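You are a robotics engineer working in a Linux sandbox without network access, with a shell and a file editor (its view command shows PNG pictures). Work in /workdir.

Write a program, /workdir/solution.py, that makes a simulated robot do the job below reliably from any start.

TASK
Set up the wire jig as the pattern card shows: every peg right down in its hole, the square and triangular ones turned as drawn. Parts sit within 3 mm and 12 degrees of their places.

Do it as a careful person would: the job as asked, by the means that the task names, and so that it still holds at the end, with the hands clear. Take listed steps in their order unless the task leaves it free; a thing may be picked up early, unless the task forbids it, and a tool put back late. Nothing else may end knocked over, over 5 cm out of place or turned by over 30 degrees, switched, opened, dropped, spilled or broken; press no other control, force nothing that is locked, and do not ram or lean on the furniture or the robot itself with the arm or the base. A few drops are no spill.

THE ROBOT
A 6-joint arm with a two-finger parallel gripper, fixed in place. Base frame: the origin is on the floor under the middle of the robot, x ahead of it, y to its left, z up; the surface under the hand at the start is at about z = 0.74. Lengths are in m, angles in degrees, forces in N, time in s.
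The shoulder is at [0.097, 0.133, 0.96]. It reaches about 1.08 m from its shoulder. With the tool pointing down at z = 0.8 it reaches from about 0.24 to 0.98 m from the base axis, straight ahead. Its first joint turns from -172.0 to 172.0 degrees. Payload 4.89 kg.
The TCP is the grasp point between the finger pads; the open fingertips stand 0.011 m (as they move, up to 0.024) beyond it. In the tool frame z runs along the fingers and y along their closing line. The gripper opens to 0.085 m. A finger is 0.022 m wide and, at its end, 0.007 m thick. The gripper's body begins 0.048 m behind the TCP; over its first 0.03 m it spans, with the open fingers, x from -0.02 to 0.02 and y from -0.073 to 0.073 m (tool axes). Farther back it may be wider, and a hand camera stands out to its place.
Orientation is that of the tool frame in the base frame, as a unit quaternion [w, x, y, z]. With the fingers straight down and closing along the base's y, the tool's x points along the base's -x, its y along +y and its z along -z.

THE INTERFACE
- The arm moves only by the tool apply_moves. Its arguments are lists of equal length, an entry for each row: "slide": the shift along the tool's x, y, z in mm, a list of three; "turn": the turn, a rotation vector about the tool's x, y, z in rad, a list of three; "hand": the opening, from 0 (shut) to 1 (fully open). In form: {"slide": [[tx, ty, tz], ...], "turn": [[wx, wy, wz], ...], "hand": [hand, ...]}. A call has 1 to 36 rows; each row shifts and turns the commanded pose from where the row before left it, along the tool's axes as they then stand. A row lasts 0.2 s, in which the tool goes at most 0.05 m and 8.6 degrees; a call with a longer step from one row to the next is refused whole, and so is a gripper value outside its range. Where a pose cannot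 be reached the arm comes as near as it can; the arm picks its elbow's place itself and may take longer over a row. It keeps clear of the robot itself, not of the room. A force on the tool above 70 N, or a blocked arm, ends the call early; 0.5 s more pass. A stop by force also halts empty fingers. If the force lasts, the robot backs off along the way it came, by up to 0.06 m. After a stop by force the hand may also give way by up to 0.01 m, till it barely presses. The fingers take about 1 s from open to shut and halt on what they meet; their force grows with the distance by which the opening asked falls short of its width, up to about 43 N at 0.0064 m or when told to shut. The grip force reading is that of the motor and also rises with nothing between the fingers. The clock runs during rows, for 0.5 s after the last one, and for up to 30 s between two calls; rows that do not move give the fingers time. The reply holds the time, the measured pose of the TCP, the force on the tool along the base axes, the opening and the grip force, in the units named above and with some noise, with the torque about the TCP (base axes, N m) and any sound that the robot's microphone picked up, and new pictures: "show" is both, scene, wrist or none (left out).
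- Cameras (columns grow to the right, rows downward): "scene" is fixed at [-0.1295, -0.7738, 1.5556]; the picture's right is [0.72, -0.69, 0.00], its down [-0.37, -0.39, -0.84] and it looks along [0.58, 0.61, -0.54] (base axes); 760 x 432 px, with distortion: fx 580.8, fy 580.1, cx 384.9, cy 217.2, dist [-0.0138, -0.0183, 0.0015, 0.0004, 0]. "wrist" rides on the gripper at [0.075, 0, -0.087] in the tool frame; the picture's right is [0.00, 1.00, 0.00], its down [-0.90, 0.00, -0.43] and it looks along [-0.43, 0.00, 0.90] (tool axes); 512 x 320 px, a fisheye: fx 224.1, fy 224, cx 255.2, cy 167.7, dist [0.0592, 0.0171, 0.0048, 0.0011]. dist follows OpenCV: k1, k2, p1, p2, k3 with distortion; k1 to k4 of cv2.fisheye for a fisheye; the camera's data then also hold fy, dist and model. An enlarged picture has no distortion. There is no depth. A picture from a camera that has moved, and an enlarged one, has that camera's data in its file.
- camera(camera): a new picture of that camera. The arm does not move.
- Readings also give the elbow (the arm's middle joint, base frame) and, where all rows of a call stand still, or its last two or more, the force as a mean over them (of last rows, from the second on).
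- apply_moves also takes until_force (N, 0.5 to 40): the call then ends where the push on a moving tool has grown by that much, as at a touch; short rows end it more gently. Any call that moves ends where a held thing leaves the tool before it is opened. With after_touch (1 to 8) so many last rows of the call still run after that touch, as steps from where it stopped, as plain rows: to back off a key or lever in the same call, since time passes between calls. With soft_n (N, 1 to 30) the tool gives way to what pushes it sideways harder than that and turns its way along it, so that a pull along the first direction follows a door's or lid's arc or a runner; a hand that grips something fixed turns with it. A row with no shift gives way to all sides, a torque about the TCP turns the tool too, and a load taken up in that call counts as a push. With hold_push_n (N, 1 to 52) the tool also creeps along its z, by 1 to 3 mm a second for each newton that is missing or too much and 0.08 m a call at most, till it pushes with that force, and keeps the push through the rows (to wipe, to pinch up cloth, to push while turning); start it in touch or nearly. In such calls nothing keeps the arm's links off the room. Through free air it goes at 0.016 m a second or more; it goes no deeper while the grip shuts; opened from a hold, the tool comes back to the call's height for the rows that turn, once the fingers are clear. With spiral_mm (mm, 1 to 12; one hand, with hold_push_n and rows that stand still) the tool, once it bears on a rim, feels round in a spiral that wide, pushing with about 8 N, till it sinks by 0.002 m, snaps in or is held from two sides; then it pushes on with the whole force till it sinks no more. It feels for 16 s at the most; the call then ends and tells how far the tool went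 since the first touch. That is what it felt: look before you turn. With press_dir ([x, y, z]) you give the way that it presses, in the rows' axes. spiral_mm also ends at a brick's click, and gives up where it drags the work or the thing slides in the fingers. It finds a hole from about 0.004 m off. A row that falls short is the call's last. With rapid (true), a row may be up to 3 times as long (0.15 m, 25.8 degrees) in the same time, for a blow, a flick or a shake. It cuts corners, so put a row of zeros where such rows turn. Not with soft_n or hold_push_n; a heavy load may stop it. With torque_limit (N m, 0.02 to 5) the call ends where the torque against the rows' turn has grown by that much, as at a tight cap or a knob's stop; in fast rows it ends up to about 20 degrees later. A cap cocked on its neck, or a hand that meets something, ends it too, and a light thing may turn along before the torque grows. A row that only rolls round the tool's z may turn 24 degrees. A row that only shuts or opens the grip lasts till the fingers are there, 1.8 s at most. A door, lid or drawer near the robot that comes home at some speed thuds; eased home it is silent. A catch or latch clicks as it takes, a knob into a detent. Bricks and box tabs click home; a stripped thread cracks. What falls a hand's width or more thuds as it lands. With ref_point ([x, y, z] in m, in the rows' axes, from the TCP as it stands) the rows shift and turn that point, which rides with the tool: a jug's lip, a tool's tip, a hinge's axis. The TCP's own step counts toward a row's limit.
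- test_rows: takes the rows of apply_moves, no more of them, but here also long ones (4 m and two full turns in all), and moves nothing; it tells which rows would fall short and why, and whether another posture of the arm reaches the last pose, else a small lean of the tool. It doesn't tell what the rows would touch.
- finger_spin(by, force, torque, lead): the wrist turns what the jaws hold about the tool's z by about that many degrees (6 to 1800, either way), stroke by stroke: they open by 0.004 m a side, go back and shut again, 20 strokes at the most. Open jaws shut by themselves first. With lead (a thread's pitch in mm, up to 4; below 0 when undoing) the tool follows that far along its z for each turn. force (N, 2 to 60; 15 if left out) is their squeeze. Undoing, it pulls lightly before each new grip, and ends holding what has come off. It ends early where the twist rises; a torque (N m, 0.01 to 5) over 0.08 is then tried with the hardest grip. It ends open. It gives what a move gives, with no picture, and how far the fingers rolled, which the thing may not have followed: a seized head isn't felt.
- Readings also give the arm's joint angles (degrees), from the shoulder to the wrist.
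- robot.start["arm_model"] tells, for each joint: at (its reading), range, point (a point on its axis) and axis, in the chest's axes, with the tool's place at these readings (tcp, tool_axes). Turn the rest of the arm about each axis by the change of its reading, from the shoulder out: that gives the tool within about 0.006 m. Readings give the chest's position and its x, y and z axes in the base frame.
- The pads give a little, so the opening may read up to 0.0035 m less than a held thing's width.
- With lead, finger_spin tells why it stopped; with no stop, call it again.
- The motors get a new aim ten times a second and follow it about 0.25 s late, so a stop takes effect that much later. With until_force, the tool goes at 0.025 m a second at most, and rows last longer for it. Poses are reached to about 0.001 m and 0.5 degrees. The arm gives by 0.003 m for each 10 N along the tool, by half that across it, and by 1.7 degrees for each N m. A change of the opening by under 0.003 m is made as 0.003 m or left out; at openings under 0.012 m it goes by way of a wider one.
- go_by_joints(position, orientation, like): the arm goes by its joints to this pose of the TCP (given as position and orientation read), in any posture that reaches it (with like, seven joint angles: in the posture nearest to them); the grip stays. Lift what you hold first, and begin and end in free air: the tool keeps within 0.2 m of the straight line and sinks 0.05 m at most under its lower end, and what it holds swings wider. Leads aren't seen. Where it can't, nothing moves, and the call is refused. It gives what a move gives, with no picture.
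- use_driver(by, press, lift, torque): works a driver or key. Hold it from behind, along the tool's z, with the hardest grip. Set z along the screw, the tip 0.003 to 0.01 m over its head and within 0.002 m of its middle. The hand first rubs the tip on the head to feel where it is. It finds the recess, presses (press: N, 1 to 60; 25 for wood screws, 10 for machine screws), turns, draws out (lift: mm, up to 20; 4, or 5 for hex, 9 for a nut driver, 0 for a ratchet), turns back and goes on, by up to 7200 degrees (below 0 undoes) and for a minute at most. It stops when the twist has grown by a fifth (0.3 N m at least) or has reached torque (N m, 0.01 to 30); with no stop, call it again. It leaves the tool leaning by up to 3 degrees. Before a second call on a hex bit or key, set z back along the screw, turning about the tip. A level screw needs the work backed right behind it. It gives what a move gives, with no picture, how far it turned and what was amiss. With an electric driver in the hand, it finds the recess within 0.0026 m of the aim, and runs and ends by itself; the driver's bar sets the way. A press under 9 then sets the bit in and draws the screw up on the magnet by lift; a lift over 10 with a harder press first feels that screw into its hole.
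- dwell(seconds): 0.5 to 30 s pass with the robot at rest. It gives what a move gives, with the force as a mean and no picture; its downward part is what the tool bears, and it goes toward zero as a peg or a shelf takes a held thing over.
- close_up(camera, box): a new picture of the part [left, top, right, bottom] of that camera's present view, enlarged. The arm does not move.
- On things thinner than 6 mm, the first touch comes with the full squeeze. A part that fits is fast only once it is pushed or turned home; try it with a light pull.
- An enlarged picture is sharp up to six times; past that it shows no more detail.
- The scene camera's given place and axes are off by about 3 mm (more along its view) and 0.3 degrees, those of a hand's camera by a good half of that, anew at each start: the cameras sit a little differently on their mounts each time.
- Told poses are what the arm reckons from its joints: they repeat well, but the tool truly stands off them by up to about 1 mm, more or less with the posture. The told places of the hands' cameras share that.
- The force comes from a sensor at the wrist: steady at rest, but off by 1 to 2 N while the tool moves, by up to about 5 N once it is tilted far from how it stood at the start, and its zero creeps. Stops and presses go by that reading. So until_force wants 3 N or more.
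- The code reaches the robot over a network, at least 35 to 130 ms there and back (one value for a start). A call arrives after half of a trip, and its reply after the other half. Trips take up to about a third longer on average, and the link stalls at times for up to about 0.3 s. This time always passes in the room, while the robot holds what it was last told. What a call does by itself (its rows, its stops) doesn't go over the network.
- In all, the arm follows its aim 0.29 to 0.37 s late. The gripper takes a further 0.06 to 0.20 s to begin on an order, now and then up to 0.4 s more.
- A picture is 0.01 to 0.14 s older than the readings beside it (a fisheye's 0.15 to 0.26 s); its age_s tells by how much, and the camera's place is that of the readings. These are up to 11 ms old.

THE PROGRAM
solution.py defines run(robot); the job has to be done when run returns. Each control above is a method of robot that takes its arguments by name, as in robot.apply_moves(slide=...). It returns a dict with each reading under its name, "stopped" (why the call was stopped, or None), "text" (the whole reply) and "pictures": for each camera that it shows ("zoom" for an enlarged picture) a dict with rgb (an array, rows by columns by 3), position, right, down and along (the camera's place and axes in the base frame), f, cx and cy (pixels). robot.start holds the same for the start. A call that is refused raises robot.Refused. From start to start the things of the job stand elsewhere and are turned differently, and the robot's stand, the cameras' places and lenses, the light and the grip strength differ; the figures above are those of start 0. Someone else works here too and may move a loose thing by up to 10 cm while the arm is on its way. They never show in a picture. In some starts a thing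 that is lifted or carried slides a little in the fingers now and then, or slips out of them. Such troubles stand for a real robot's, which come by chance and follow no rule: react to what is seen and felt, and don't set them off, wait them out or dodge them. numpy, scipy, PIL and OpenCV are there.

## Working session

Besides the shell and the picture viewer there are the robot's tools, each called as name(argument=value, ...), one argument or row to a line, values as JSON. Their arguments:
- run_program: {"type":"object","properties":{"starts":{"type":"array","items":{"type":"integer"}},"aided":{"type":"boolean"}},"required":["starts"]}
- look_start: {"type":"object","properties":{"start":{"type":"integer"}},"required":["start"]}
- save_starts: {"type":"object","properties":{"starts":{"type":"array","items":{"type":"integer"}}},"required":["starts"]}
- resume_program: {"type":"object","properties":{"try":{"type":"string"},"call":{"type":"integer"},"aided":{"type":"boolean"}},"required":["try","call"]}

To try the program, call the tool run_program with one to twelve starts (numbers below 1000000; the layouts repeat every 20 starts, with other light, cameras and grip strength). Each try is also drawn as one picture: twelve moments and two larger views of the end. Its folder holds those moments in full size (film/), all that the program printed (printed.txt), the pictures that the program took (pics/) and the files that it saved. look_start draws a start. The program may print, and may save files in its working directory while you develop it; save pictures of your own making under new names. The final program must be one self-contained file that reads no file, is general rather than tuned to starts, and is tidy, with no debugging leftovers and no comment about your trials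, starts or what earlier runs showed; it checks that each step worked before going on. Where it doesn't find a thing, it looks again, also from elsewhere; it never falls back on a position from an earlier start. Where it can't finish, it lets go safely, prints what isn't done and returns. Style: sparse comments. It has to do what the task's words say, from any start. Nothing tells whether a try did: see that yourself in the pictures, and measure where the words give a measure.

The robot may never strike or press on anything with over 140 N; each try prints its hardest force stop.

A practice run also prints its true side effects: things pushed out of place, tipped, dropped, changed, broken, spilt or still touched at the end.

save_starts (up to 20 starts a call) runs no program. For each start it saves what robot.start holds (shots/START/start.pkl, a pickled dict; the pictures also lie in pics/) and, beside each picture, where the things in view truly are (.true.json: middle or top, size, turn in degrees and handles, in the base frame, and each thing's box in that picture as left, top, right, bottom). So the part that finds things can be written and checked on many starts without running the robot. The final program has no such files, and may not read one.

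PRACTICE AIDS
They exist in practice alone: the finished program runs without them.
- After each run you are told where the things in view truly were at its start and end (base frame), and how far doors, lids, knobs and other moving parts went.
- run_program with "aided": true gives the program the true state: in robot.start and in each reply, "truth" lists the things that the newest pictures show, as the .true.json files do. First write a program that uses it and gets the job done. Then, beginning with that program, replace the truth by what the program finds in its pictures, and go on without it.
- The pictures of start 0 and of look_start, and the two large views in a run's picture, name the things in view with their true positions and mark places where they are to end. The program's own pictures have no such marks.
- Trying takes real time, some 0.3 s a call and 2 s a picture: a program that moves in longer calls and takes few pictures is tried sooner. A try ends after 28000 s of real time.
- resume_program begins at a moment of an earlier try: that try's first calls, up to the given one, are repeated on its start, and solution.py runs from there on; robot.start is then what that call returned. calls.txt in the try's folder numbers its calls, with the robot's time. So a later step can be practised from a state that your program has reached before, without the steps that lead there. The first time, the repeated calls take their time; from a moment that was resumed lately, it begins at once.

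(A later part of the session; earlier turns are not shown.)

```bash
cd /workdir && cat src/p2_pegs.py
```

```text
class Peg:
    def __init__(self, kind, pos, frame=np.eye(3)):
        self.kind, self.pos, self.frame, self.axis = kind, pos, frame, frame[:, 2]
        self.head = pos + kind.hull @ frame.T
        self.tip = pos - self.axis * (HEAD / 2 + PIN)
        self.lean = np.degrees(np.arccos(np.clip(self.axis[2], -1, 1)))

    def points(self):
        return np.vstack([self.head, self.tip])

    def out_of(self, pos, frame):
        return Peg(self.kind, pos + frame @ self.pos, frame @ self.frame)

    def within(self, pos, frame):
        return Peg(self.kind, (self.pos - pos) @ frame, frame.T @ self.frame)

    def support(self, direction):
        """The middle of what a flat pad touches when it comes against that direction."""
        extent = self.points() @ direction
        return self.points()[extent > extent.max() - 0.3 * MM].mean(0)

    def flipped(self):
        return Peg(self.kind, self.pos, self.frame * (1, -1, -1))


def convex(points):
    return points[cv2.convexHull((points - points[0]).astype(np.float32), returnPoints=False)[:, 0]]


def sides(polygon):
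    steps = np.roll(polygon, -1, 0) - polygon
    normals = steps[:, ::-1] * (1, -1) / np.linalg.norm(steps, axis=1)[:, None]
    return normals, (normals * polygon).sum(1)


def beyond(polygon, points):
    normals, offsets = sides(polygon)
    return (points @ normals.T - offsets).max(-1)


def blobs(view, kind, point, known, lenience=1.0):
    """Outlines of the patches of a kind's colour, leaving out the known pegs."""
    mask, scale = view.mask(kind, lenience), view.scale(point)
    for peg in known:
        if peg.kind is kind:
            shape = convex(view.project(peg.head)).round().astype(np.int32)
            cv2.fillConvexPoly(mask, shape, 0)
            cv2.polylines(mask, [shape], True, 0, int(3 * MM * scale) + 2)
    size = int(1.5 * MM * scale) | 1
    mask = cv2.morphologyEx(mask, cv2.MORPH_OPEN, cv2.getStructuringElement(cv2.MORPH_ELLIPSE, (size, size)))
    return outlines(mask, (6 * MM * scale) ** 2)


def sharpened(view, outline):
    """Moves each point of an outline to where the colour is half way from inside to outside.

    Also gives the step in colour at each point, or zero where the edge is soft."""
    normals = (np.roll(outline, 3, 0) - np.roll(outline, -3, 0))[:, ::-1] * (1, -1)
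    normals /= np.linalg.norm(normals, axis=1)[:, None] + 1e-9
    colours = view.sample(outline[:, None] + normals[:, None] * np.linspace(-4, 4, 17)[:, None])
    colours -= colours[:, -2:].mean(1, keepdims=True)
    inner = colours[:, :2].mean(1, keepdims=True)
    step = np.linalg.norm(inner, axis=-1)
    share = np.clip((colours * inner).sum(-1) / (step ** 2 + 1e-9), 0, 1)
    step = step[:, 0] * (step[:, 0] > max(12, np.percentile(step, 80) / 5))
    return outline + normals * (share.sum(1, keepdims=True) / 2 - 4.25), step


def peg_edge(view, kind, point, reach, known):
    """Points on the convex parts of the crispest outline of the peg that is seen nearest to point."""
    best, best_score, scale = None, 0, view.scale(point)
    for lenience in (1.15, 1.0, 0.85, 0.7):
        found = blobs(view, kind, point, known, lenience)
        gaps = [-cv2.pointPolygonTest(b.astype(np.float32), tuple(view.project(point)), True) for b in found]
        if not found or min(gaps) > reach * scale:
            continue
        outline = found[np.argmin(gaps)]
        edge, step = sharpened(view, outline)
        keep = (beyond(convex(outline), outline) > -2.5) & view.shows(outline, 5) & (step > 0)
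        score = np.sqrt(step[keep]).sum()
        if keep.sum() >= 20 and score > best_score and np.ptp(outline, axis=0).max() < 3 * kind.bound * scale:
            best, best_score = edge[keep], score
    return best


def edge_errors(peg, view, edge):
    """Distances in mm to the peg's outline or that of a face: walls seen aslant mirror the ground and drop out."""
    pixels, eye = view.project(peg.head), (view.pos - peg.pos) @ peg.frame
    shapes = [pixels] + [pixels[corners] for normal, corners in peg.kind.faces if normal @ eye > 0.02]
    errors = np.array([beyond(convex(shape), edge) for shape in shapes])
    return errors[np.abs(errors).argmin(0), np.arange(len(edge))] / view.scale(peg.pos) / MM


def soften(errors, knee):
    return np.sign(errors) * knee * np.sqrt(np.log1p((errors / knee) ** 2))


def fit_peg(guess, sights, slack, axes=np.eye(3), sigma=0.04, start=np.zeros(6)):
    """Fits a peg to (view, edge) pairs; slack is how far it may shift and turn along the axes, in mm and degrees."""
    sparse = [(view, edge[::max(1, len(edge) // 70)]) for view, edge in sights]

    def pose(x):
        return Peg(guess.kind, guess.pos + axes @ x[:3] * MM, rot(axes @ np.radians(x[3:])) @ guess.frame)

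    def misfit(x, knee):
        peg = pose(x)
        return np.concatenate([soften(edge_errors(peg, view, edge), knee) / sigma / np.sqrt(len(edge))
                               for view, edge in sparse] + [x / slack])

    x = start
    for knee in (1.0, 0.25):
        result = least_squares(misfit, x, args=(knee,), x_scale=[1, 1, 1, 4, 4, 4], ftol=1e-3, max_nfev=20)
        x = result.x
    return pose(x), result.cost


def agreement(peg, sights):
    """The length of edge that fits the peg, less that outside it, as a share of its outline."""
    shares = []
    for view, edge in sights:
        shape = convex(view.project(peg.head))
        tolerance = 0.35 + 1 / (MM * view.scale(peg.pos))
        fitting = np.sum(np.abs(edge_errors(peg, view, edge)) < tolerance)
        outside = np.sum(beyond(shape, edge) / (MM * view.scale(peg.pos)) > 2 * tolerance)
        shares.append((fitting - outside) / np.abs(shape - np.roll(shape, 1, 0)).max(1).sum())
    return np.mean(shares)


def pin_contrast(peg, view):
    line = peg.tip + peg.axis * np.linspace(1.5 * MM, 6.5 * MM, 8)[:, None]
    across = np.cross(peg.axis, peg.pos - view.pos)
    across /= np.linalg.norm(across)
    colours = np.log(20 + view.sample(view.project(
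        line[:, None] + across * np.array([-3.6, -1.8, -0.9, 0, 0.9, 1.8, 3.6])[:, None] * MM)))
    flanks = [np.linalg.norm(colours[:, 1:-1] - colours[:, [k]], axis=-1) for k in (0, -1)]
    return np.median(np.minimum(*flanks).mean(1))


def pin_covers_head(peg, view):
    line = view.project(peg.tip + peg.axis * np.linspace(0, 0.7 * PIN, 10)[:, None])
    return map_coordinates(view.mask(peg.kind), line.T[::-1], order=0).mean() < 0.5


def locate_peg(kind, sights):
    """The pose of a peg that may stand, lie or lean, from two views; None if nothing fits."""
    weights, sums = np.zeros((3, 3)), np.zeros(3)
    for view, edge in sights:
        ray = view.axes @ np.r_[(centroid(convex(edge)) - view.centre) / view.f, 1]
        square = np.eye(3) - np.outer(ray, ray) / (ray @ ray)
        weights, sums = weights + square, sums + square @ view.pos
    middle = np.linalg.solve(weights, sums)
    resting, free = (30, 30, 30, 0.2, 0.2, 90), (30, 30, 30, 60, 60, 90)
    frames = [rot_z(yaw) for yaw in np.arange(3 if kind.sides else 1) * kind.period / 3]
    frames += [rot_z(yaw) @ rot_y(90) for yaw in range(0, 180, 30)]
    fits = [fit_peg(Peg(kind, middle, frame), sights, resting) for frame in frames]
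    (peg, cost), slack = min(fits, key=lambda fit: fit[1]), resting
    if agreement(peg, sights) < 0.8:
        frames += [rot_z(yaw) @ rot_y(40) for yaw in range(0, 360, 60)]
        leaning = min((fit_peg(Peg(kind, middle, frame), sights, free) for frame in frames), key=lambda fit: fit[1])
        log("  leaning", "%.0f against %.0f" % (leaning[1], cost), "lean %.0f" % leaning[0].lean)  # dbg
        if leaning[1] < 0.6 * cost - 3:
            peg, slack = leaning[0], free
    peg = peg if peg.lean < 90 else peg.flipped()
    if peg.lean < 60:
        flip = all(pin_covers_head(peg.flipped(), view) for view, _ in sights)
    else:
        flip = sum(pin_contrast(peg.flipped(), view) - pin_contrast(peg, view) for view, _ in sights) > 0
    peg = fit_peg(peg.flipped() if flip else peg, sights, slack)[0]
    return peg if agreement(peg, sights) > 0.45 else None


def fit_held_peg(view, guess, across, height_felt=False):
    """Corrects a held peg's pose from its outline, leaving out the dark parts beside the pads."""
    kind, extent, axes = guess.kind, guess.head @ across, rot_z(bearing(across) - 90)
    half_band = (0.5 if kind.sides else 0.38) * np.ptp(extent)

    def in_band(pixels):
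        return np.abs(view.cast(pixels, guess.pos, view.axes[:, 2]) @ across - (extent.max() + extent.min()) / 2) < half_band

    edges = [sharpened(view, outline) for outline in outlines(view.mask(kind, 0.85), 100)]
    edge = np.vstack([np.zeros((0, 2))] + [points[(step > 0) & in_band(points)] for points, step in edges])
    pixels = np.stack(np.meshgrid(*[np.arange(0, size, 5) for size in view.rgb.shape[1::-1]]), -1).reshape(-1, 2)
    pixels = pixels[in_band(pixels)]
    votes = view.mask(kind, 0.85) - 1.0 * ((view.mask(kind, 0.3) == 0) & (view.hsv[..., 2] > 70))
    votes = votes[pixels[:, 1], pixels[:, 0]] * (5 / view.scale(guess.pos)) ** 2 / (2 * half_band)
    way = np.cross(across, guess.pos - view.pos)
    way /= np.linalg.norm(way)
    slides = np.arange(-25, 26) * 0.4
    pegs = [guess.out_of(way * slide * MM, np.eye(3)) for slide in slides]
    covered = np.array([votes[beyond(convex(view.project(peg.head)), pixels) < 0].sum() for peg in pegs])
    errors = np.abs([edge_errors(peg, view, edge) for peg in pegs])
    likelihood = (covered > covered.max() - 2.5 * MM) * (1 - 0.2 * (np.abs(slides) > 1) - 0.02 * np.abs(slides))
    best = np.argmax(np.clip(0.8 - errors, 0, 1).sum(1) * likelihood)
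    edge = edge[errors[best] < 1.5]
    if len(edge) < half_band * view.scale(guess.pos):
        return guess
    loose = 0.4 if abs(slides[best]) < 1 else 4
    fits = [fit_peg(guess, [(view, edge)], (loose, 0.6, 0.8 if height_felt else loose, 0.1, tilt, 0.1), axes, 0.15,
                    np.r_[slides[best] * way @ axes, 0, 0, 0]) for tilt in (0.2, 15)]
    return fits[1][0] if fits[1][1] < fits[0][1] - 2 else fits[0][0]


def read_card(view, point):
    """The card's marks as {(row, column): (kind, turn)}, and its plain dots as pixels and slots."""
    frame = rot_y(-55)
    dots = dark_dots(view, point, frame, CARD_DOT, 0.5)
    found, slots = find_grid((view.cast(dots, point, frame[:, 2]) - point) @ frame[:, :2], CARD_PITCH)
    if not is_whole_grid(slots):
        return None
    mapping = cv2.findHomography(dots[found], grid_points(slots, 1.0)[:, :2])[0]
    marks = {}
    for kind in KINDS:
        for outline in outlines(view.mask(kind, 0.8), (0.3 * CARD_PITCH * view.scale(point)) ** 2):
            shape = convex(cv2.perspectiveTransform(outline[None], mapping)[0])
            middle = centroid(shape)
            gaps = np.linalg.norm(grid_points(SLOTS, 1.0)[:, :2] - middle, axis=1)
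            if gaps.min() < 0.3:
                angles = np.linspace(0, 2 * np.pi, 120, endpoint=False)
                extent = (Kind.ring(angles)[:, :2] @ (shape - middle).T).max(1)
                turn = np.angle(-extent @ np.exp(1j * kind.sides * angles), deg=True) / max(kind.sides, 1)
                marks[tuple(SLOTS[gaps.argmin()].tolist())] = kind, turn if kind.sides else 0.0
    if not marks or len(marks) + len(slots) < len(SLOTS) - 4:
        return None
    return marks, dots[found], slots


def card_plane(sights, guess):
    """A point of the card and its normal, from two views of its dots."""
    def misfit(x):
        frame = rot(x[3:6]) @ rot_y(-55)
        return np.concatenate([(view.project(x[:3] + grid_points(slots, x[6]) @ frame.T) - dots).ravel()
                               for view, dots, slots in sights])

    x = least_squares(misfit, np.r_[guess, 0, 0, 0, CARD_PITCH], x_scale="jac").x
    log("card pitch", x[6])  # dbg
    return x[:3], rot(x[3:6]) @ rot_y(-55)[:, 2]
```

```bash
cd /workdir && cat src/p3_plan.py src/p4_arm.py
```

```text
class Sighting:
    """A peg seen from one side only: it may stand or lie anywhere within its bound."""

    def __init__(self, kind, pos):
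        self.kind, self.pos = kind, pos

    def points(self):
        return self.pos + Kind.ring(np.arange(12) * np.pi / 6) * (self.kind.bound + 2 * MM) + UP * 17 * MM


class Pose:
    """A tool pose; a positive tilt lowers the camera's side."""

    def __init__(self, pos, yaw=0.0, tilt=0.0):
        self.pos, self.yaw, self.tilt = np.asarray(pos, float), yaw, tilt
        self.frame = rot_z(yaw) @ rot_y(-tilt) @ DOWN

    def shifted(self, step):
        return Pose(self.pos + step, self.yaw, self.tilt)

    def at_height(self, z):
        return self.shifted(UP * (z - self.pos[2]))

    def upright(self):
        return Pose(self.pos, self.yaw)


class Block:
    """An obstacle: all that is under the plan outline of some points, up to the highest of them."""

    def __init__(self, points):
        self.outline, self.top = convex(points[:, :2]), points[:, 2].max()
        self.normals, self.offsets = sides(self.outline)

    def plan_distance(self, points):
        return (points[..., :2] @ self.normals.T - self.offsets).max(-1)

    def distance(self, points):
        return np.maximum(self.plan_distance(points), points[..., 2] - self.top)


@lru_cache(None)
def hand_points(gap_mm):
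    def box(x, y, z, step):
        axes = [np.linspace(low, high, int((high - low) / step) + 2) for low, high in (x, y, z)]
        return np.stack(np.meshgrid(*axes), -1).reshape(-1, 3)

    half = gap_mm / 2
    side = np.vstack([box((-11, 11), (half, half + 7.5), (-13, FINGERTIP / MM), 4),
                      box((-7, 7), (half, half + 14), (-15, 18), 5),
                      box((-14, 14), (half, half + 33), (-35, -15), 7),
                      box((-20, 20), (0, 70), (-80, -35), 9),
                      box((-38, 38), (0, 38), (-240, -85), 25),
                      box((68, 100), (0, 13), (-114, -84), 10),
                      box((-56, -30), (0, 15), (-122, -82), 10)])
    return np.vstack([side, side * (1, -1, 1)]) * MM


class Bench:
    """The plate, the board with its holders, and the card's plane."""

    def __init__(self, centre, yaw):
        self.centre, self.yaw, self.frame = centre, yaw, rot_z(yaw)
        self.board_z = centre[2] - PLATE_T
        self.table_z = self.board_z - BOARD_T
        self.plate = self.slab(*[(-half, half) for half in PLATE_HALF], centre[2])
        self.board, self.blocks, self.card = None, [self.plate], None

    def point(self, x, y, z):
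        return self.centre + self.frame @ (x, y, z - self.centre[2])

    def slab(self, xs, ys, top):
        return Block(np.array([self.point(x, y, top) for x in xs for y in ys]))

    def hole(self, slots):
        return self.centre + grid_points(slots, PITCH) @ self.frame.T

    def floor(self, point):
        return max([self.table_z] + [b.top for b in self.blocks if b.plan_distance(point) < 0])

    def card_distance(self, points):
        return (points - self.card[0]) @ self.card[1]

    def hole_shift(self, view):
        """How far the holes in a view lie from where they are expected."""
        dots, holes = dark_dots(view, self.centre, np.eye(3), HOLE_D, 0.3), self.hole(SLOTS)
        gaps, nearest = cKDTree(holes).query(view.cast(dots, self.centre))
        dots, holes = dots[gaps < 5 * MM], holes[nearest[gaps < 5 * MM]]

        def misfit(shift):
            return np.r_[((view.project(holes + shift * MM) - dots) / view.scale(holes)[:, None]).ravel() / MM, shift / 12]

        shift = least_squares(misfit, np.zeros(3), loss="soft_l1", f_scale=0.15).x
        log("  holes", len(dots), shift.round(2))  # dbg
        return shift * MM

    def settled(self, peg, view):
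        """Puts a peg that lies flat at the height of what it lies on."""
        drop = peg.head[:, 2].min() - self.floor(peg.pos)
        if abs(peg.lean - 90) < 3 and abs(drop) < 3 * MM:
            return Peg(peg.kind, view.cast(view.project(peg.pos), peg.pos - UP * drop), peg.frame)
        return peg

    def chart(self, views):
        """Finds the board's edges by its darkness and the holders by their wood."""
        xs, ys = np.arange(-240, 241) * MM, np.arange(-480, 481) * MM
        flat = np.stack(np.meshgrid(xs, ys, 0.0, indexing="ij"), -1)[:, :, 0] @ self.frame.T

        def from_above(view, image, z):
            pixels = view.project(flat + self.point(0, 0, z))
            values = cv2.remap(image.astype(np.float32), pixels.astype(np.float32), None, cv2.INTER_LINEAR)
            return np.where(view.shows(pixels), values, np.nan)

        def edges(light, places):
            steps = (light[:, 6:] - light[:, :-6]) * np.sign(places[3:-3])[:, None]
            rise = np.array([np.percentile(s[s == s], 30) if (s == s).any() else 0 for s in np.moveaxis(steps, 1, 0)])
            return [places[3 + np.argmax(rise * (side * places[3:-3] > 0.11))] + side * 3 * MM for side in (-1, 1)]

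        light = np.array([from_above(v, np.log(10 + v.hsv[..., 2]), self.board_z) for v in views])
        span_x = edges(light[:, :, np.abs(ys) < 0.3], xs)
        span_y = edges(light[:, (xs > span_x[0]) & (xs < span_x[1])].swapaxes(1, 2), ys)
        self.board = self.slab(span_x, span_y, self.board_z)
        self.blocks = [self.plate, self.board]
        top = self.board_z + HOLDER_T
        wood = np.fmin.reduce([from_above(v, (np.abs(v.hsv[..., 0] - 35) < 22) & (v.hsv[..., 1] > 0.22), top)
                               for v in views]) > 0.5
        wood &= self.board.plan_distance(flat + self.centre) < -12 * MM
        for outline in outlines(cv2.morphologyEx(wood.astype(np.uint8), cv2.MORPH_OPEN, np.ones((9, 9))), 3000):
            corners = cv2.boxPoints(cv2.minAreaRect(outline.astype(np.float32))) * MM + (ys[0], xs[0])
            self.blocks.append(Block(np.array([self.point(x, y, top) for y, x in corners])))

    def resting_places(self, pegs):
        """Spots on the board, the roomiest first."""
        spots = np.array([self.point(x, y, self.board_z)
                          for x in np.arange(-0.2, 0.2, 0.01) for y in np.arange(-0.45, 0.45, 0.02)])
        others = [b for b in self.blocks if b is not self.board] + [Block(p.points()) for p in pegs]
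        room = np.min([b.plan_distance(spots) for b in others]
                      + [-self.board.plan_distance(spots), self.card_distance(spots) - 0.1], 0)
        order = np.argsort(0.05 * np.linalg.norm(spots - self.centre, axis=1) - np.minimum(room, 0.038))
        return spots[order[room[order] > 0.025]]


Grip = namedtuple("Grip", "pose width held floor height seatable merit")
Plan = namedtuple("Plan", "grip place slot turn gap")


def closing_lines(peg):
    """Bearings along which level jaws can take a peg."""
    if peg.lean > 10:
        across = bearing(peg.axis) + 90
        return [across, across + 180] + [across + 90, across + 270] * int(peg.lean > 80)
    if peg.kind.sides:
        return bearing(peg.frame[:, 0]) + np.arange(0, 360, peg.kind.grip_period)
    return np.arange(0, 360, 15)


def squeezed(peg):
    """A peg, given in the tool frame, as the closing pads leave it; and its width between them."""
    if abs(peg.axis[1]) < 0.5:
        axis = peg.axis * (1, 0, 1) / np.linalg.norm(peg.axis[::2])
        frame = rot(np.cross(peg.axis, axis)) @ peg.frame
        if peg.kind.sides:
            off = wrap(bearing(ACROSS @ frame), peg.kind.grip_period)
            frame = frame @ rot_z(off if abs(off) < 20 else 0)
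        peg = Peg(peg.kind, peg.pos, frame)
    extent = peg.points() @ ACROSS
    return Peg(peg.kind, peg.pos - ACROSS * (extent.max() + extent.min()) / 2, peg.frame), np.ptp(extent)


def grips(peg, floor):
    """Ways to hold a peg, the best first. A peg that is not upright is best taken half way to its axis."""
    found = []
    offsets = np.stack(np.meshgrid(np.arange(-15, 15.1, 1.0), 0.0, np.arange(12, 32, 0.5)), -1).reshape(-1, 3) * MM
    corners = np.array([(side * PAD_HALF, 0, FINGERTIP) for side in (-1, 1)])
    for yaw in wrap(np.array(closing_lines(peg)) - 90):
        pin = -peg.axis @ rot_z(yaw)
        lean = np.degrees(np.arctan2(pin[0], -pin[2]))
        tilts = [0.0]
        if peg.lean > 10 and abs(pin[1]) < 0.5:
            tilts += [t * min(1, abs(lean) / 90) for t in TILTS if t * lean > 0 or abs(lean) > 170]
        for tilt in tilts if abs(yaw) <= MAX_YAW else []:
            frame = Pose(peg.pos, yaw, tilt).frame
            centred, width = squeezed(peg.within(peg.pos, frame))
            contact = (centred.support(ACROSS) + centred.support(-ACROSS)) / 2
            line = offsets[:, None] + contact + np.linspace(-9, 9, 19)[:, None] * MM * centred.axis
            inside = np.minimum(PAD_HALF - np.abs(line[..., 0]), FINGERTIP - line[..., 2]) / MM
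            cover = np.clip(inside, 0, 1).sum(1)
            tips = corners - offsets[:, None]
            height = peg.pos[2] + (tips @ frame[2]).min(1) - floor
            depth = (tips @ -centred.axis).max(1)
            seatable = depth < HEAD / 2 - 0.8 * MM
            merit = (np.minimum(cover, 14) + np.minimum(inside.max(1), 5) - 0.15 * np.abs(offsets[:, 0]) / MM
                     + 0.02 * np.minimum(height / MM, 10) - 0.004 * abs(yaw))
            cells = {}
            for i in np.argsort(-merit):
                if cover[i] > 5 and height[i] > MM:
                    cells.setdefault((round(offsets[i, 0] / 0.004), round(offsets[i, 2] / 0.003), seatable[i]), i)
            for i in list(cells.values())[:24]:
                held = centred.out_of(offsets[i], np.eye(3))
                pose = Pose(peg.pos - frame @ held.pos, yaw, tilt)
                found.append(Grip(pose, width, held, floor, height[i], seatable[i], merit[i]))
    return sorted(found, key=lambda grip: -grip.merit)


def pin_angle(held):
    return np.degrees(np.arctan2(held.axis[0], -held.axis[2]))


def can_tilt(tilt):
    return TILTS[0] - 5 < tilt < TILTS[1] + 5


def seat_pose(held, hole, turn, yaw):
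    """The tool pose nearest to that yaw that has the held peg right down in the hole."""
    tilt = -pin_angle(held)
    tilt = tilt if abs(tilt) > 2.5 else 0.0
    if held.kind.sides and turn is not None:
        yaw += wrap(turn - bearing(Pose(hole, yaw, tilt).frame @ held.frame[:, 0]), held.kind.period)
    return Pose(hole - UP * PIN - Pose(hole, yaw, tilt).frame @ held.tip, yaw, tilt)


class Planner:
    """Chooses how to take a peg and where to put it, with room for the hand at both ends."""

    def __init__(self, bench, others, reaches):
        self.bench, self.others, self.reaches = bench, others, reaches
        self.blocks = bench.blocks + [Block(peg.points()) for peg in others]

    def room(self, pose, gap, floor, held=None):
        points = hand_points(round(gap / MM))
        points = pose.pos + (points if held is None else np.vstack([points, held.head])) @ pose.frame.T
        room = min(self.bench.card_distance(points).min() - 4 * MM,
                   self.bench.card_distance(pose.pos - 0.242 * pose.frame[:, 2]) - 0.13)
        points = points[points[:, 2] < max(b.top for b in self.blocks) + 6 * MM]
        for block in self.blocks:
            if len(points) and block.top > floor + 2 * MM and block.plan_distance(pose.pos) < 0.13:
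                room = min(room, block.distance(points).min())
        return room

    def free_grips(self, candidates, need):
        return (g for g in candidates if self.room(g.pose, g.width + 3 * need, g.floor) > need)

    @staticmethod
    def seats(grip):
        return grip.seatable and abs(grip.held.axis[1]) < 0.3 and can_tilt(-pin_angle(grip.held))

    def seatings(self, grip, goals, need):
        for slot, turn in goals:
            poses = {}
            for yaw in np.arange(-MAX_YAW, MAX_YAW + 1, 15.0):
                pose = seat_pose(grip.held, self.bench.hole(slot), turn, yaw)
                if abs(pose.yaw) <= MAX_YAW:
                    poses[round(pose.yaw)] = pose
            best_yaw = 0 if abs(pose.tilt) < 15 else 90
            for pose in sorted(poses.values(), key=lambda p: abs(abs(p.yaw) - best_yaw) + 0.1 * abs(p.yaw - grip.pose.yaw)):
                if self.room(pose, grip.width + 3 * need, self.bench.centre[2], grip.held) > need:
                    yield Plan(grip, pose, slot, turn, grip.width + 3 * need)

    def layings(self, grip, need):
        """Ways to lay the held peg where the hand can take it aslant.

        The pads slip off a lying triangle unless they reach under its base, so it is laid on top of a round peg."""
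        end_on = abs(grip.held.axis[1]) > 0.5
        tilts = [0.0] if end_on else [wrap(lean - pin_angle(grip.held)) for lean in (90, -90)]
        yaws = [0, 45, -45, 90] if end_on else sorted((90, -90), key=lambda yaw: abs(yaw - grip.pose.yaw))
        spots, aslant = self.bench.resting_places(self.others)[:60:4], True
        if grip.held.kind.sides == 3:
            aslant = end_on
            if end_on:
                spots = [p.pos + UP * HEAD / 2 for p in self.others if isinstance(p, Peg) and p.lean < 3 and not p.kind.sides]
        for spot, yaw, tilt in product(spots, yaws, filter(can_tilt, tilts)):
            frame = Pose(spot, yaw, tilt).frame
            lowest = (np.vstack([grip.held.points(), hand_points(round(grip.width / MM))]) @ frame[2]).min()
            pose = Pose(spot - frame @ (grip.held.pos - grip.held.axis * 1.5 * MM) * (1, 1, 0) - UP * lowest, yaw, tilt)
            laid = grip.held.out_of(pose.pos, pose.frame)
            laid = laid.out_of(UP * (spot[2] - laid.head[:, 2].min()), np.eye(3))
            onward = self.free_grips(filter(self.seats, grips(laid, self.bench.floor(spot))), 3 * MM)
            if self.room(pose, grip.width + 3 * need, spot[2], grip.held) > need and (any(onward) or not aslant):
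                yield Plan(grip, pose, None, None, grip.width + 3 * need)

    def plan(self, peg, goals):
        candidates = grips(peg, self.bench.floor(peg.pos))
        spares = [(tuple(slot), None) for slot in SLOTS.tolist()] * int(peg.lean > 10)
        for need in (4 * MM, 2.5 * MM, 1.3 * MM):
            seatable = list(islice(self.free_grips(filter(self.seats, candidates), need), 10))
            options = [self.seatings(grip, slots, need) for slots in (goals, spares) for grip in seatable]
            if peg.lean > 10:
                options += [self.layings(grip, need) for grip in islice(self.free_grips(candidates, need), 10)]
            for option in options:
                for plan in islice(option, 3):
                    if self.reaches(plan.grip.pose) and self.reaches(plan.place):
                        return plan
        return None


class Setback(Exception):
    """A step did not go as planned."""


class Arm:
    """Moves the tool to poses in the base frame, and aims the wrist camera."""

    def __init__(self, robot):
        self.robot, self.mount, self.holding = robot, np.zeros(6), None
        self.read(robot.start)
        self.adopt()
        self.opening = min(self.gap, FULL_GAP)
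        self.lens = {key: value for key, value in robot.start["pictures"]["wrist"].items() if key != "rgb"}
        self.picture_size = np.array(robot.start["pictures"]["wrist"]["rgb"].shape[1::-1])
        self.eye = (np.array(self.lens["position"]) - self.pos) @ self.frame
        self.eye_axes = self.frame.T @ np.array([self.lens[key] for key in ("right", "down", "along")]).T

    def read(self, reply):
        self.pos, self.gap = np.array(reply["position"]), reply["finger_gap"]
        self.frame = Rotation.from_quat(np.roll(reply["orientation"], -1)).as_matrix()
        return reply.get("stopped")

    def adopt(self):
        """Takes the measured pose as the commanded one."""
        heading = self.frame[:, 1] @ rot_z(90)
        tilt = np.degrees(np.arctan2(self.frame[:, 2] @ heading, -self.frame[2, 2]))
        self.aim, self.aim_frame = Pose(self.pos, bearing(heading), tilt), self.frame

    def rows(self, poses, step, degrees):
        slides, turns = [], []
        start, pos, frame = self.aim, self.aim.pos, self.aim_frame
        for goal in poses:
            shift, yaw, tilt = goal.pos - start.pos, goal.yaw - start.yaw, goal.tilt - start.tilt
            count = int(max(np.linalg.norm(shift) / step, np.hypot(yaw, tilt) / degrees)) + 1
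            for share in np.arange(1, count + 1) / count:
                pose = Pose(start.pos + shift * share, start.yaw + yaw * share, start.tilt + tilt * share)
                turn = Rotation.from_matrix(frame.T @ pose.frame).as_rotvec()
                turn *= min(1, np.radians(degrees + 1) / (np.linalg.norm(turn) + 1e-12))
                slides.append(((pose.pos - pos) @ frame / MM).tolist())
                turns.append(turn.tolist())
                pos, frame = pose.pos, frame @ rot(turn)
            start = goal
        return slides, turns, frame

    def reaches(self, pose):
        slides, turns, _ = self.rows([pose.upright(), pose], 0.2, 20)
        reply = self.robot.test_rows(slide=slides, turn=turns, hand=[self.opening / FULL_GAP] * len(slides))
        return "fall short" not in reply["text"]

    def apply(self, slides, turns, **options):
        hand = [float(self.opening / FULL_GAP)] * len(slides)
        stopped = self.read(self.robot.apply_moves(slide=slides, turn=turns, hand=hand, **options))
        log("   apply", len(slides), options, (self.pos * 1000).round(1), self.gap, stopped)  # dbg
        if self.holding and self.gap < self.holding - 5 * MM:
            self.holding = None
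            self.adopt()
            raise Setback("the peg has left the fingers")
        return stopped

    def move(self, *poses, step=0.04, rest=0, **options):
        """Goes through the poses; tells whether the arm was stopped on the way."""
        slides, turns, frame = self.rows(poses, step, 7.5)
        slides, turns = slides + [STILL] * rest, turns + [STILL] * rest
        for first in range(0, len(slides), 36):
            if self.apply(slides[first:first + 36], turns[first:first + 36], **options):
                self.adopt()
                return True
        self.aim, self.aim_frame = poses[-1], frame
        if (np.linalg.norm(self.pos - self.aim.pos) > 3 * MM
                or Rotation.from_matrix(self.frame.T @ frame).magnitude() > np.radians(1.5)):
            self.adopt()
        return False

    def go(self, *poses, **options):
        for path in (poses, poses[-1:]):
            if self.move(*path, **options):
                raise Setback("the hand met something on its way")
            if np.linalg.norm(self.pos - poses[-1].pos) < 4 * MM:
                return
        raise Setback("the arm did not get where it was sent")

    def centre_over(self, point):
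        for _ in range(3):
            error = (point - self.pos) * (1, 1, 0)
            if np.linalg.norm(error) < 0.3 * MM:
                break
            self.go(self.aim.shifted(error))

    def lower(self, z, step=5 * MM):
        """Goes straight down to that height, or to a touch."""
        self.move(self.aim.at_height(z), step=step, until_force=5)

    def feel_for_hole(self):
        self.apply([STILL] * 2, [STILL] * 2, hold_push_n=10, spiral_mm=4, press_dir=(-self.frame[2]).tolist())
        self.adopt()

    def set_fingers(self, opening):
        self.opening, self.holding = min(opening, FULL_GAP), None
        self.apply([STILL], [STILL])

    def zoom(self, point, radius):
        """An enlarged picture of what lies within radius of point."""
        sight = ((point - self.pos) @ self.frame - self.eye) @ self.eye_axes
        angle = np.arctan2(np.hypot(*sight[:2]), sight[2])
        bent = angle * np.polyval(list(self.lens["dist"][::-1]) + [1], angle ** 2)
        middle = (self.lens["cx"], self.lens["cy"]) + self.lens["f"] * bent * sight[:2] / (np.hypot(*sight[:2]) + 1e-9)
        half = np.clip(self.lens["f"] * np.arctan(radius / np.linalg.norm(sight)), 44, self.picture_size.min() / 2)
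        middle = np.clip(middle, half, self.picture_size - half)
        reply = self.robot.close_up(camera="wrist", box=[int(v) for v in np.r_[middle - half, middle + half]])
        return numbered(View(reply["pictures"]["zoom"], self.mount))  # dbg
        return View(reply["pictures"]["zoom"], self.mount)
```

```bash
cd /workdir && cat src/p5_job.py src/dev.py
```

```text
def slot_name(slot):
    return f"{chr(ord('A') + slot[1])}{slot[0] + 1}"


class Job:
    def __init__(self, robot):
        self.arm, self.setbacks = Arm(robot), (Setback, robot.Refused)
        self.bench = None
        self.pattern, self.seated, self.loose, self.tried = {}, {}, [], []

    @property
    def cruise(self):
        """A height of the tool at which the fingers and a held peg pass over all pegs."""
        return self.bench.centre[2] + 0.08

    def rise(self):
        if self.arm.pos[2] < self.cruise - 3 * MM:
            self.arm.go(self.arm.aim.at_height(self.cruise), step=0.015)

    def travel(self, pose, rest=0):
        self.rise()
        goal = pose.at_height(max(pose.pos[2], self.cruise))
        path = [self.arm.aim.upright()] * int(abs(self.arm.aim.tilt) > 25) + [goal.upright()] * int(abs(goal.tilt) > 25)
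        self.arm.go(*path, goal, step=0.03 if self.arm.holding else 0.045, rest=rest)

    def look(self, point, radius, yaw=0.0, side=0.0, height=0.07, ahead=0.018):
        self.travel(Pose(point + rot_z(yaw) @ (ahead, side, height), yaw), rest=2)
        return self.arm.zoom(point, radius)

    @staticmethod
    def plate_holes(view, point):
        dots = dark_dots(view, point, np.eye(3), HOLE_D, 0.3)
        found, slots = find_grid(view.cast(dots, point)[:, :2], PITCH)
        return dots[found], slots

    def find_plate(self):
        z = TABLE_Z + BOARD_T + PLATE_T
        for x, y in product((0.65, 0.5, 0.8), (0.0, -0.2, 0.2)):
            point = np.array([x, y, z])
            for _ in range(3):
                self.arm.go(Pose(point + (0.04, 0, 0.27)), rest=2)
                view = self.arm.zoom(point, 0.18)
                dots, slots = self.plate_holes(view, point)
                if len(slots) < 12:
                    break
                holes, grid = view.cast(dots, point), grid_points(slots, PITCH)
                ratio = np.polyfit(grid[:, 0] + 1j * grid[:, 1], holes[:, 0] + 1j * holes[:, 1], 1)
                if abs(abs(ratio[0]) - 1) > 0.1:
                    break
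                if is_whole_grid(slots):
                    self.bench = Bench(np.array([ratio[1].real, ratio[1].imag, z]), np.angle(ratio[0], deg=True))
                    return view, dots, slots
                point = holes.mean(0)
        raise Setback("the plate was not found")

    def calibrate(self):
        """Measures the plate's place and the camera's true mount together, from views of the holes."""
        sights = [self.find_plate()]
        centre, yaw = self.bench.centre, self.bench.yaw
        for turn, tilt, side in ((-80, -20, 0), (-80, 20, 0), (0, 0, -0.06), (0, 0, 0.06), (80, 20, 0), (80, -20, 0)):
            frame = Pose(centre, turn, tilt).frame
            line = frame @ self.arm.eye_axes @ rot((np.radians(14), 0, 0))[:, 2]
            self.travel(Pose(centre - 0.225 * line + frame @ ((0, side, 0) - self.arm.eye), turn, tilt), rest=2)
            view = self.arm.zoom(centre, 0.1)
            dots = dark_dots(view, centre, np.eye(3), HOLE_D, 0.3)
            found, slots = find_grid((view.cast(dots, centre) @ self.bench.frame)[:, :2], PITCH)
            log("cal", len(dots), len(found), self.arm.pos)  # dbg
            if is_whole_grid(slots):
                sights.append((view, dots[found], slots))
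        if len(sights) < 5:
            raise Setback("the plate's holes could not be measured")

        def misfit(x):
            errors = [x[:3] / 4, x[3:6] / 6]
            for view, dots, slots in sights:
                view.remount(x[:6] * MM)
                holes = centre + x[6:9] * MM + grid_points(slots, PITCH) @ rot_z(yaw + x[9]).T
                errors.append(((view.project(holes) - dots) / view.scale(holes)[:, None]).ravel() / MM)
            return np.concatenate(errors)

        result = least_squares(misfit, np.zeros(10), loss="soft_l1", f_scale=0.5)
        log("mount", result.x.round(2), "rms", np.std(result.fun).round(3), (centre + result.x[6:9] * MM).round(4), "yaw %.3f" % (yaw + result.x[9]))  # dbg
        if np.median(np.abs(result.fun)) > 0.6:
            raise Setback("the views of the plate do not agree")
        self.arm.mount = result.x[:6] * MM
        self.bench = Bench(centre + result.x[6:9] * MM, yaw + result.x[9])

    def read_pattern(self):
        """Reads the card till two views agree, and measures its plane from them."""
        bench, readings = self.bench, []
        z = bench.centre[2]
        for side, aim in ((0.12, 0.06), (0, 0.06), (-0.1, -0.05), (0.05, 0), (0.2, 0.15), (-0.2, -0.15)):
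            self.travel(Pose(bench.point(0.05, side, z + 0.38), bench.yaw, 24), rest=2)
            point = bench.point(0.27, aim, z + 0.1)
            view = self.arm.zoom(point, 0.19)
            reading = read_card(view, point)
            if reading is None:
                continue
            marks, dots, slots = reading
            for other, sight in readings:
                if marks.keys() == other.keys() and all(
                        kind is other[slot][0] and (not kind.sides or abs(wrap(turn - other[slot][1], kind.period)) < 5)
                        for slot, (kind, turn) in marks.items()):
                    self.pattern = {slot: (kind, turn + bench.yaw) for slot, (kind, turn) in marks.items()}
                    bench.card = card_plane([sight, (view, dots, slots)], point)
                    log("card", bench.card[0] - bench.centre, bench.card[1], len(marks))  # dbg
                    return
            readings.append((marks, (view, dots, slots)))
        raise Setback("the card could not be read")

    def sightings(self, view, point, known):
        found = []
        for kind in KINDS:
            for outline in blobs(view, kind, point, known):
                pos = view.cast(centroid(outline), self.bench.centre)
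                pos = view.cast(centroid(outline), UP * (self.bench.floor(pos) + 12 * MM))
                size = np.ptp(outline, axis=0).max() / view.scale(pos)
                if size < 5 * kind.bound and self.bench.card_distance(pos) > 0:
                    found.append((Sighting(kind, pos), view.shows(outline, 1).all()))
        return found

    def survey(self, wide):
        """Lists the pegs that are not in their holes; a wide survey also covers the table round the board."""
        bench, views, found = self.bench, [], []
        for x, y in product((0, -0.2) if wide else (0,), (0.27, 0, -0.27)):
            point = bench.point(x, y, bench.board_z)
            views.append((self.look(point, 0.4 if wide else 0.195, bench.yaw, height=0.28, ahead=0.04), point))
        if bench.board is None:
            bench.chart([view for view, _ in views])
            log("chart", [((b.outline - bench.centre[:2]) * 1000).round(0)[::2].tolist() for b in bench.blocks[1:]])  # dbg
        for view, point in views:
            found += [(np.linalg.norm(s.pos - view.pos), s) for s, whole in self.sightings(view, point, self.seated.values())
                      if whole and bench.board.plan_distance(s.pos) < 0.2]
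        self.loose = []
        for _, sighting in sorted(found, key=lambda item: item[0]):
            if not self.is_listed(sighting, self.loose):
                self.loose.append(sighting)
        self.loose.sort(key=lambda s: (sum(self.is_listed(s, [t]) for t in self.tried),
                                       bench.floor(s.pos) != bench.centre[2], bench.floor(s.pos), KINDS.index(s.kind)))
        log("survey", len(self.loose), [(s.kind.name[:2], *(s.pos[:2] * 1000).round().astype(int).tolist()) for s in self.loose])  # dbg

    @staticmethod
    def is_listed(sighting, pegs):
        return any(p.kind is sighting.kind and np.linalg.norm((p.pos - sighting.pos)[:2]) < p.kind.bound for p in pegs)

    def examine(self, kind, point):
        """A peg's pose from two close views; unlisted pegs round it are added to the list."""
        known = list(self.seated.values())
        for yaw in (0, 70, -70):
            inward = np.copysign(0.08, (self.bench.centre - point) @ rot_z(yaw)[:, 1])
            views = [self.look(point, 0.05, yaw, inward), self.look(point, 0.042, yaw)]
            sights = [(view, peg_edge(view, kind, point, 0.02, known)) for view in views]
            if all(edge is None for _, edge in sights):
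                break
            peg = None if any(edge is None for _, edge in sights) else locate_peg(kind, sights)
            if peg is not None and np.linalg.norm(peg.pos - point) < 0.04:
                log("peg", kind.name, (peg.pos * 1000).round(1), "lean %.1f" % peg.lean, "pin %.0f" % bearing(-peg.axis), "face %.1f" % bearing(peg.frame[:, 0]), "agree %.2f" % agreement(peg, sights))  # dbg
                keep("peg", views[1], peg)  # dbg
                for sighting, whole in self.sightings(views[1], point, known + [peg]):
                    if whole and not self.is_listed(sighting, self.loose + [peg]):
                        self.loose.append(sighting)
                return self.bench.settled(peg, views[1]), views
            log("  examine failed", yaw, [e is not None for _, e in sights], peg and peg.pos)  # dbg
        raise Setback(f"the {kind.name} peg is not where it was seen")

    def goal(self, slot):
        kind, turn = self.pattern[slot]
        return Peg(kind, self.bench.hole(slot) + UP * HEAD / 2, rot_z(turn))

    def confirm(self, slots, views):
        """Books as seated those of the slots whose pegs the views show right down and turned as drawn."""
        for view in views:
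            view.pos = view.pos - self.bench.hole_shift(view)
        for slot in slots:
            goal = self.goal(slot)
            self.seated.pop(slot, None)
            sights = [(view, peg_edge(view, goal.kind, goal.pos, 4 * MM, self.seated.values())) for view in views]
            if any(edge is None for _, edge in sights):
                continue
            peg = fit_peg(goal, sights, (0.3, 0.3, 2, 0.3, 0.3, 15))[0]
            error = peg.pos - goal.pos
            turn = wrap(bearing(peg.frame[:, 0]) - bearing(goal.frame[:, 0]), goal.kind.period)
            log("  seated?", slot_name(slot), (error * 1000).round(1), "lean %.1f turn %.1f agree %.2f" % (peg.lean, turn, agreement(peg, sights)))  # dbg
            if (agreement(peg, sights) > 0.45 and error.max() < 1.5 * MM and error.min() > -2.5 * MM
                    and (abs(turn) < 6 or not goal.kind.sides)):
                self.seated[slot] = goal
        return all(slot in self.seated for slot in slots)

    def check_plate(self):
        if self.seated:
            self.confirm(list(self.seated), [self.look(self.bench.centre, 0.1, self.bench.yaw, side, 0.135, 0.055)
                                             for side in (0.06, -0.06)])

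    def open_goals(self, peg):
        goals = [(slot, turn) for slot, (kind, turn) in self.pattern.items()
                 if kind is peg.kind and slot not in self.seated]
        return sorted(goals, key=lambda goal: np.linalg.norm(self.bench.hole(goal[0]) - peg.pos))

    def pick(self, plan):
        arm, grip = self.arm, plan.grip
        arm.opening = plan.gap
        self.travel(grip.pose)
        if abs(arm.gap - plan.gap) > 1.5 * MM:
            arm.set_fingers(plan.gap)
        arm.centre_over(grip.pose.pos)
        z = grip.pose.pos[2]
        if grip.height < 3 * MM:
            arm.lower(z + 4 * MM)
            arm.lower(z - grip.height - 3 * MM, 1.5 * MM)
            log("  floor felt at %.1f" % ((arm.pos[2] + grip.height - z) * 1000))  # dbg
            error = arm.pos[2] + grip.height - z
            arm.go(arm.aim.shifted(UP * grip.height))
        else:
            arm.lower(z)
            error = 0.0
        if arm.pos[2] - z > 3 * MM:
            raise Setback("the fingers met something on the way down")
        held = grip.held.out_of(grip.pose.pos + UP * error, grip.pose.frame).within(arm.pos, arm.frame)
        held = squeezed(held)[0]
        arm.set_fingers(0)
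        log("  grip", "gap %.1f of %.1f" % (arm.gap * 1000, grip.width * 1000), (held.pos * 1000).round(1))  # dbg
        if abs(arm.gap - grip.width) > 4.5 * MM:
            arm.set_fingers(plan.gap)
            raise Setback("the fingers did not close on the peg")
        arm.holding = arm.gap
        self.rise()
        return held

    def look_in_hand(self, gripped):
        """The held peg's pose in the tool frame, and the picture it was measured in."""
        arm = self.arm
        guess = gripped.out_of(arm.pos, arm.frame)
        view = arm.zoom(guess.pos, 0.034)
        held = fit_held_peg(view, guess, arm.frame[:, 1]).within(arm.pos, arm.frame)
        log("  in hand", ((held.pos - gripped.pos) * 1000).round(2), "pin %.1f" % pin_angle(held))  # dbg
        keep("hand", view, guess, arm.frame)  # dbg
        return held, view

    def insert(self, plan, gripped):
        arm, pose, hole = self.arm, plan.place, self.bench.hole(plan.slot)
        self.travel(pose, rest=2)
        held, _ = self.look_in_hand(gripped)
        for _ in range(4):
            pose = seat_pose(held, hole, plan.turn, pose.yaw)
            if not can_tilt(pose.tilt):
                break
            hover = pose.shifted(UP * (PIN + 6 * MM))
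            if abs(pose.tilt - arm.aim.tilt) > 5:
                self.travel(hover)
            arm.move(hover, step=5 * MM, rest=2, until_force=6)
            held, view = self.look_in_hand(gripped)
            if abs(pin_angle(held) + pose.tilt) > 4:
                continue
            seat = hole + self.bench.hole_shift(view) - UP * PIN - arm.frame @ held.tip
            arm.centre_over(seat)
            arm.lower(seat[2] - 3 * MM, 3 * MM)
            touch = arm.pos[2]
            log("  down", ((arm.pos - seat) * 1000).round(2))  # dbg
            if touch - seat[2] > 2.5 * MM:
                arm.feel_for_hole()
                log("  spiral", ((arm.pos - seat) * 1000).round(2))  # dbg
            if arm.pos[2] - seat[2] < 3.5 * MM or touch - arm.pos[2] > 0.7 * PIN:
                arm.set_fingers(plan.gap)
                return
            gripped = held.out_of((seat[2] + PIN - touch) * arm.frame[2], np.eye(3))
            arm.go(arm.aim.at_height(touch + 6 * MM), step=0.012)
        raise Setback(f"the peg did not go into {slot_name(plan.slot)}")

    def set_down(self, pose, gap):
        self.travel(pose)
        self.arm.move(pose.shifted(UP * 0.02), step=5 * MM, until_force=5)
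        self.arm.lower(pose.pos[2] - 3 * MM, 2 * MM)
        self.arm.set_fingers(gap)

    def fetch(self, sighting):
        """Brings one peg to its hole, by way of a resting place or a spare hole if it has to be turned up."""
        kind, point = sighting.kind, sighting.pos
        self.loose.remove(sighting)
        for _ in range(5):
            peg, views = self.examine(kind, point)
            goals = self.open_goals(peg)
            if np.linalg.norm(peg.pos - self.goal(goals[0][0]).pos) < 4 * MM and self.confirm([goals[0][0]], views):
                return
            planner = Planner(self.bench, self.loose + list(self.seated.values()), self.arm.reaches)
            plan = planner.plan(peg, goals)
            if plan is None:
                log("  no plan")  # dbg
                self.loose.append(peg)
                return
            log("  plan", "grip yaw %.0f tilt %.0f" % (plan.grip.pose.yaw, plan.grip.pose.tilt), "place yaw %.0f tilt %.0f" % (plan.place.yaw, plan.place.tilt), plan.slot and slot_name(plan.slot), "gap %.1f" % (plan.gap * 1000))  # dbg
            held = self.pick(plan)
            point = held.out_of(plan.place.pos, plan.place.frame).pos
            if plan.slot is None:
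                self.set_down(plan.place, plan.gap)
                continue
            self.insert(plan, held)
            if plan.turn is not None and self.confirm([plan.slot], [self.look(point, 0.03, plan.place.yaw)]):
                return
        raise Setback(f"the {kind.name} peg could not be seated")

    def let_go(self):
        """Puts down what the hand still holds, and lifts it clear."""
        if self.arm.holding:
            spot = self.bench.resting_places(self.loose + list(self.seated.values()))[0]
            self.set_down(Pose(spot + UP * FINGERTIP), self.arm.holding + 0.012)
        self.rise()

    def missing(self):
        return [slot for slot in self.pattern if slot not in self.seated]

    def fill_plate(self, wide):
        self.survey(wide)
        for _ in range(2):
            for sighting in list(self.loose):
                if self.open_goals(sighting):
                    self.tried.append(sighting)
                    self.fetch(sighting)

    def attempt(self, step, *args):
        try:
            step(*args)
            return True
        except self.setbacks as setback:
            print("Setback:", setback)
            log("SETBACK", setback)  # dbg
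            return False

    def work(self):
        if not all(any(self.attempt(step) for _ in range(2)) for step in (self.calibrate, self.read_pattern)):
            return
        most, idle = 0, 0
        while idle < 5:
            self.attempt(self.fill_plate, idle > 0 and not any(map(self.open_goals, self.loose)))
            if self.attempt(self.let_go) and self.attempt(self.check_plate) and not self.missing():
                return
            most, idle = max(most, len(self.seated)), 0 if len(self.seated) > most else idle + 1

    def withdraw(self):
        if self.bench is not None:
            self.let_go()
            self.travel(Pose(self.bench.point(-0.1, 0, self.cruise + 0.15)))


def run(robot):
    job = Job(robot)
    job.work()
    if not any(job.attempt(job.withdraw) for _ in range(2)):
        print("Not done: the hand may not be clear.")
    if not job.pattern:
        print("Not done: no peg is set.")
    elif job.missing():
        print("Not done: no peg in", ", ".join(slot_name(slot) for slot in job.missing()))
    else:
        print(f"Done: all {len(job.pattern)} pegs are in their holes.")


import pickle
COUNT = [0]


def log(*a):
    with open("log.txt", "a") as f:
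        f.write("[%d] " % (COUNT[0] - 1) + " ".join(str(x) for x in a) + "\n")


def numbered(view):
    view.n = COUNT[0]
    COUNT[0] += 1
    return view


def keep(name, view, peg, *more):
    with open("keep.pkl", "ab") as f:
        pickle.dump((name, view.n, peg.kind.name, peg.pos, peg.frame) + more, f)
```

```bash
cd /workdir && ls runs | tail -30 && ls runs/011_start27 && sed -n 640,680p runs/011_start27/calls.txt | cut -c1-260 && grep -h -B1 -A0 "spiral " runs/011_*/log.txt | grep -v "^--" | grep "spiral \[" | head -60
```

```text
004_start6
004_start7
004_start8
004_start9
005_start17
006_start0
006_start13
006_start18
007_start0
007_start13
007_start17
007_start18
008_start15
008_start16
008_start17
008_start6
008_start7
008_start9
011_start16
011_start20
011_start21
011_start22
011_start23
011_start24
011_start25
011_start26
011_start27
011_start28
011_start29
011_start30
calls.txt
film
film.png
keep.pkl
log.txt
pics
printed.txt
solution.py
640 881.4 s close_up
641 883.8 s apply_moves
642 883.9 s close_up
643 886.7 s apply_moves
644 886.8 s close_up
645 888.4 s apply_moves
646 888.5 s close_up
647 889.9 s test_rows
648 890.0 s test_rows
649 891.8 s apply_moves
650 892.7 s apply_moves
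651 893.7 s apply_moves
652 894.7 s apply_moves
653 897.4 s apply_moves
654 899.5 s apply_moves
655 900.4 s apply_moves
656 901.8 s apply_moves
657 903.2 s apply_moves
658 904.1 s apply_moves
659 906.3 s apply_moves
660 906.4 s close_up
661 908.2 s apply_moves
662 908.3 s close_up
663 911.7 s apply_moves
[27]   spiral [-1.06 -0.88  0.56]
[32]   spiral [-0.09 -1.49  0.55]
[47]   spiral [ 1.17 -1.21 -0.15]
[52]   spiral [ 0.08 -0.69  0.88]
[62]   spiral [-0.11 -0.86  0.37]
[77]   spiral [-0.16 -1.25 -0.25]
[20]   spiral [-0.14 -1.04  0.82]
[55]   spiral [-0.41 -2.03 -0.32]
[31]   spiral [-1.96  0.36  1.2 ]
[77]   spiral [ 0.51  1.46 -0.31]
[25]   spiral [ 0.08 -1.62 -0.3 ]
[30]   spiral [ 0.73 -0.7   0.67]
[55]   spiral [-0.33 -1.26 -0.13]
[65]   spiral [ 0.66 -2.21  0.32]
[25]   spiral [-0.01 -0.52  0.92]
[49]   spiral [-0.45 -2.17 -0.38]
[54]   spiral [ 0.84 -1.41 -0.26]
[35]   spiral [0.26 0.52 0.16]
[40]   spiral [ 0.85  1.26 -0.  ]
[45]   spiral [-0.12  0.95  0.62]
[50]   spiral [-0.05  1.96  0.5 ]
[65]   spiral [1.01 1.53 0.37]
[75]   spiral [-1.09  0.02  1.15]
[27]   spiral [ 4.82 -3.58  5.53]
[64]   spiral [-0.17 -0.94  0.67]
[60]   spiral [ 0.48 -1.35 -0.56]
[65]   spiral [ 0.67 -0.67 -0.54]
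[67]   spiral [ 0.5  -0.52 -0.91]
[15]   spiral [0.12 0.66 0.45]
[40]   spiral [-1.11 -0.11  0.79]
[74]   spiral [-1.08  0.88 -0.44]
```

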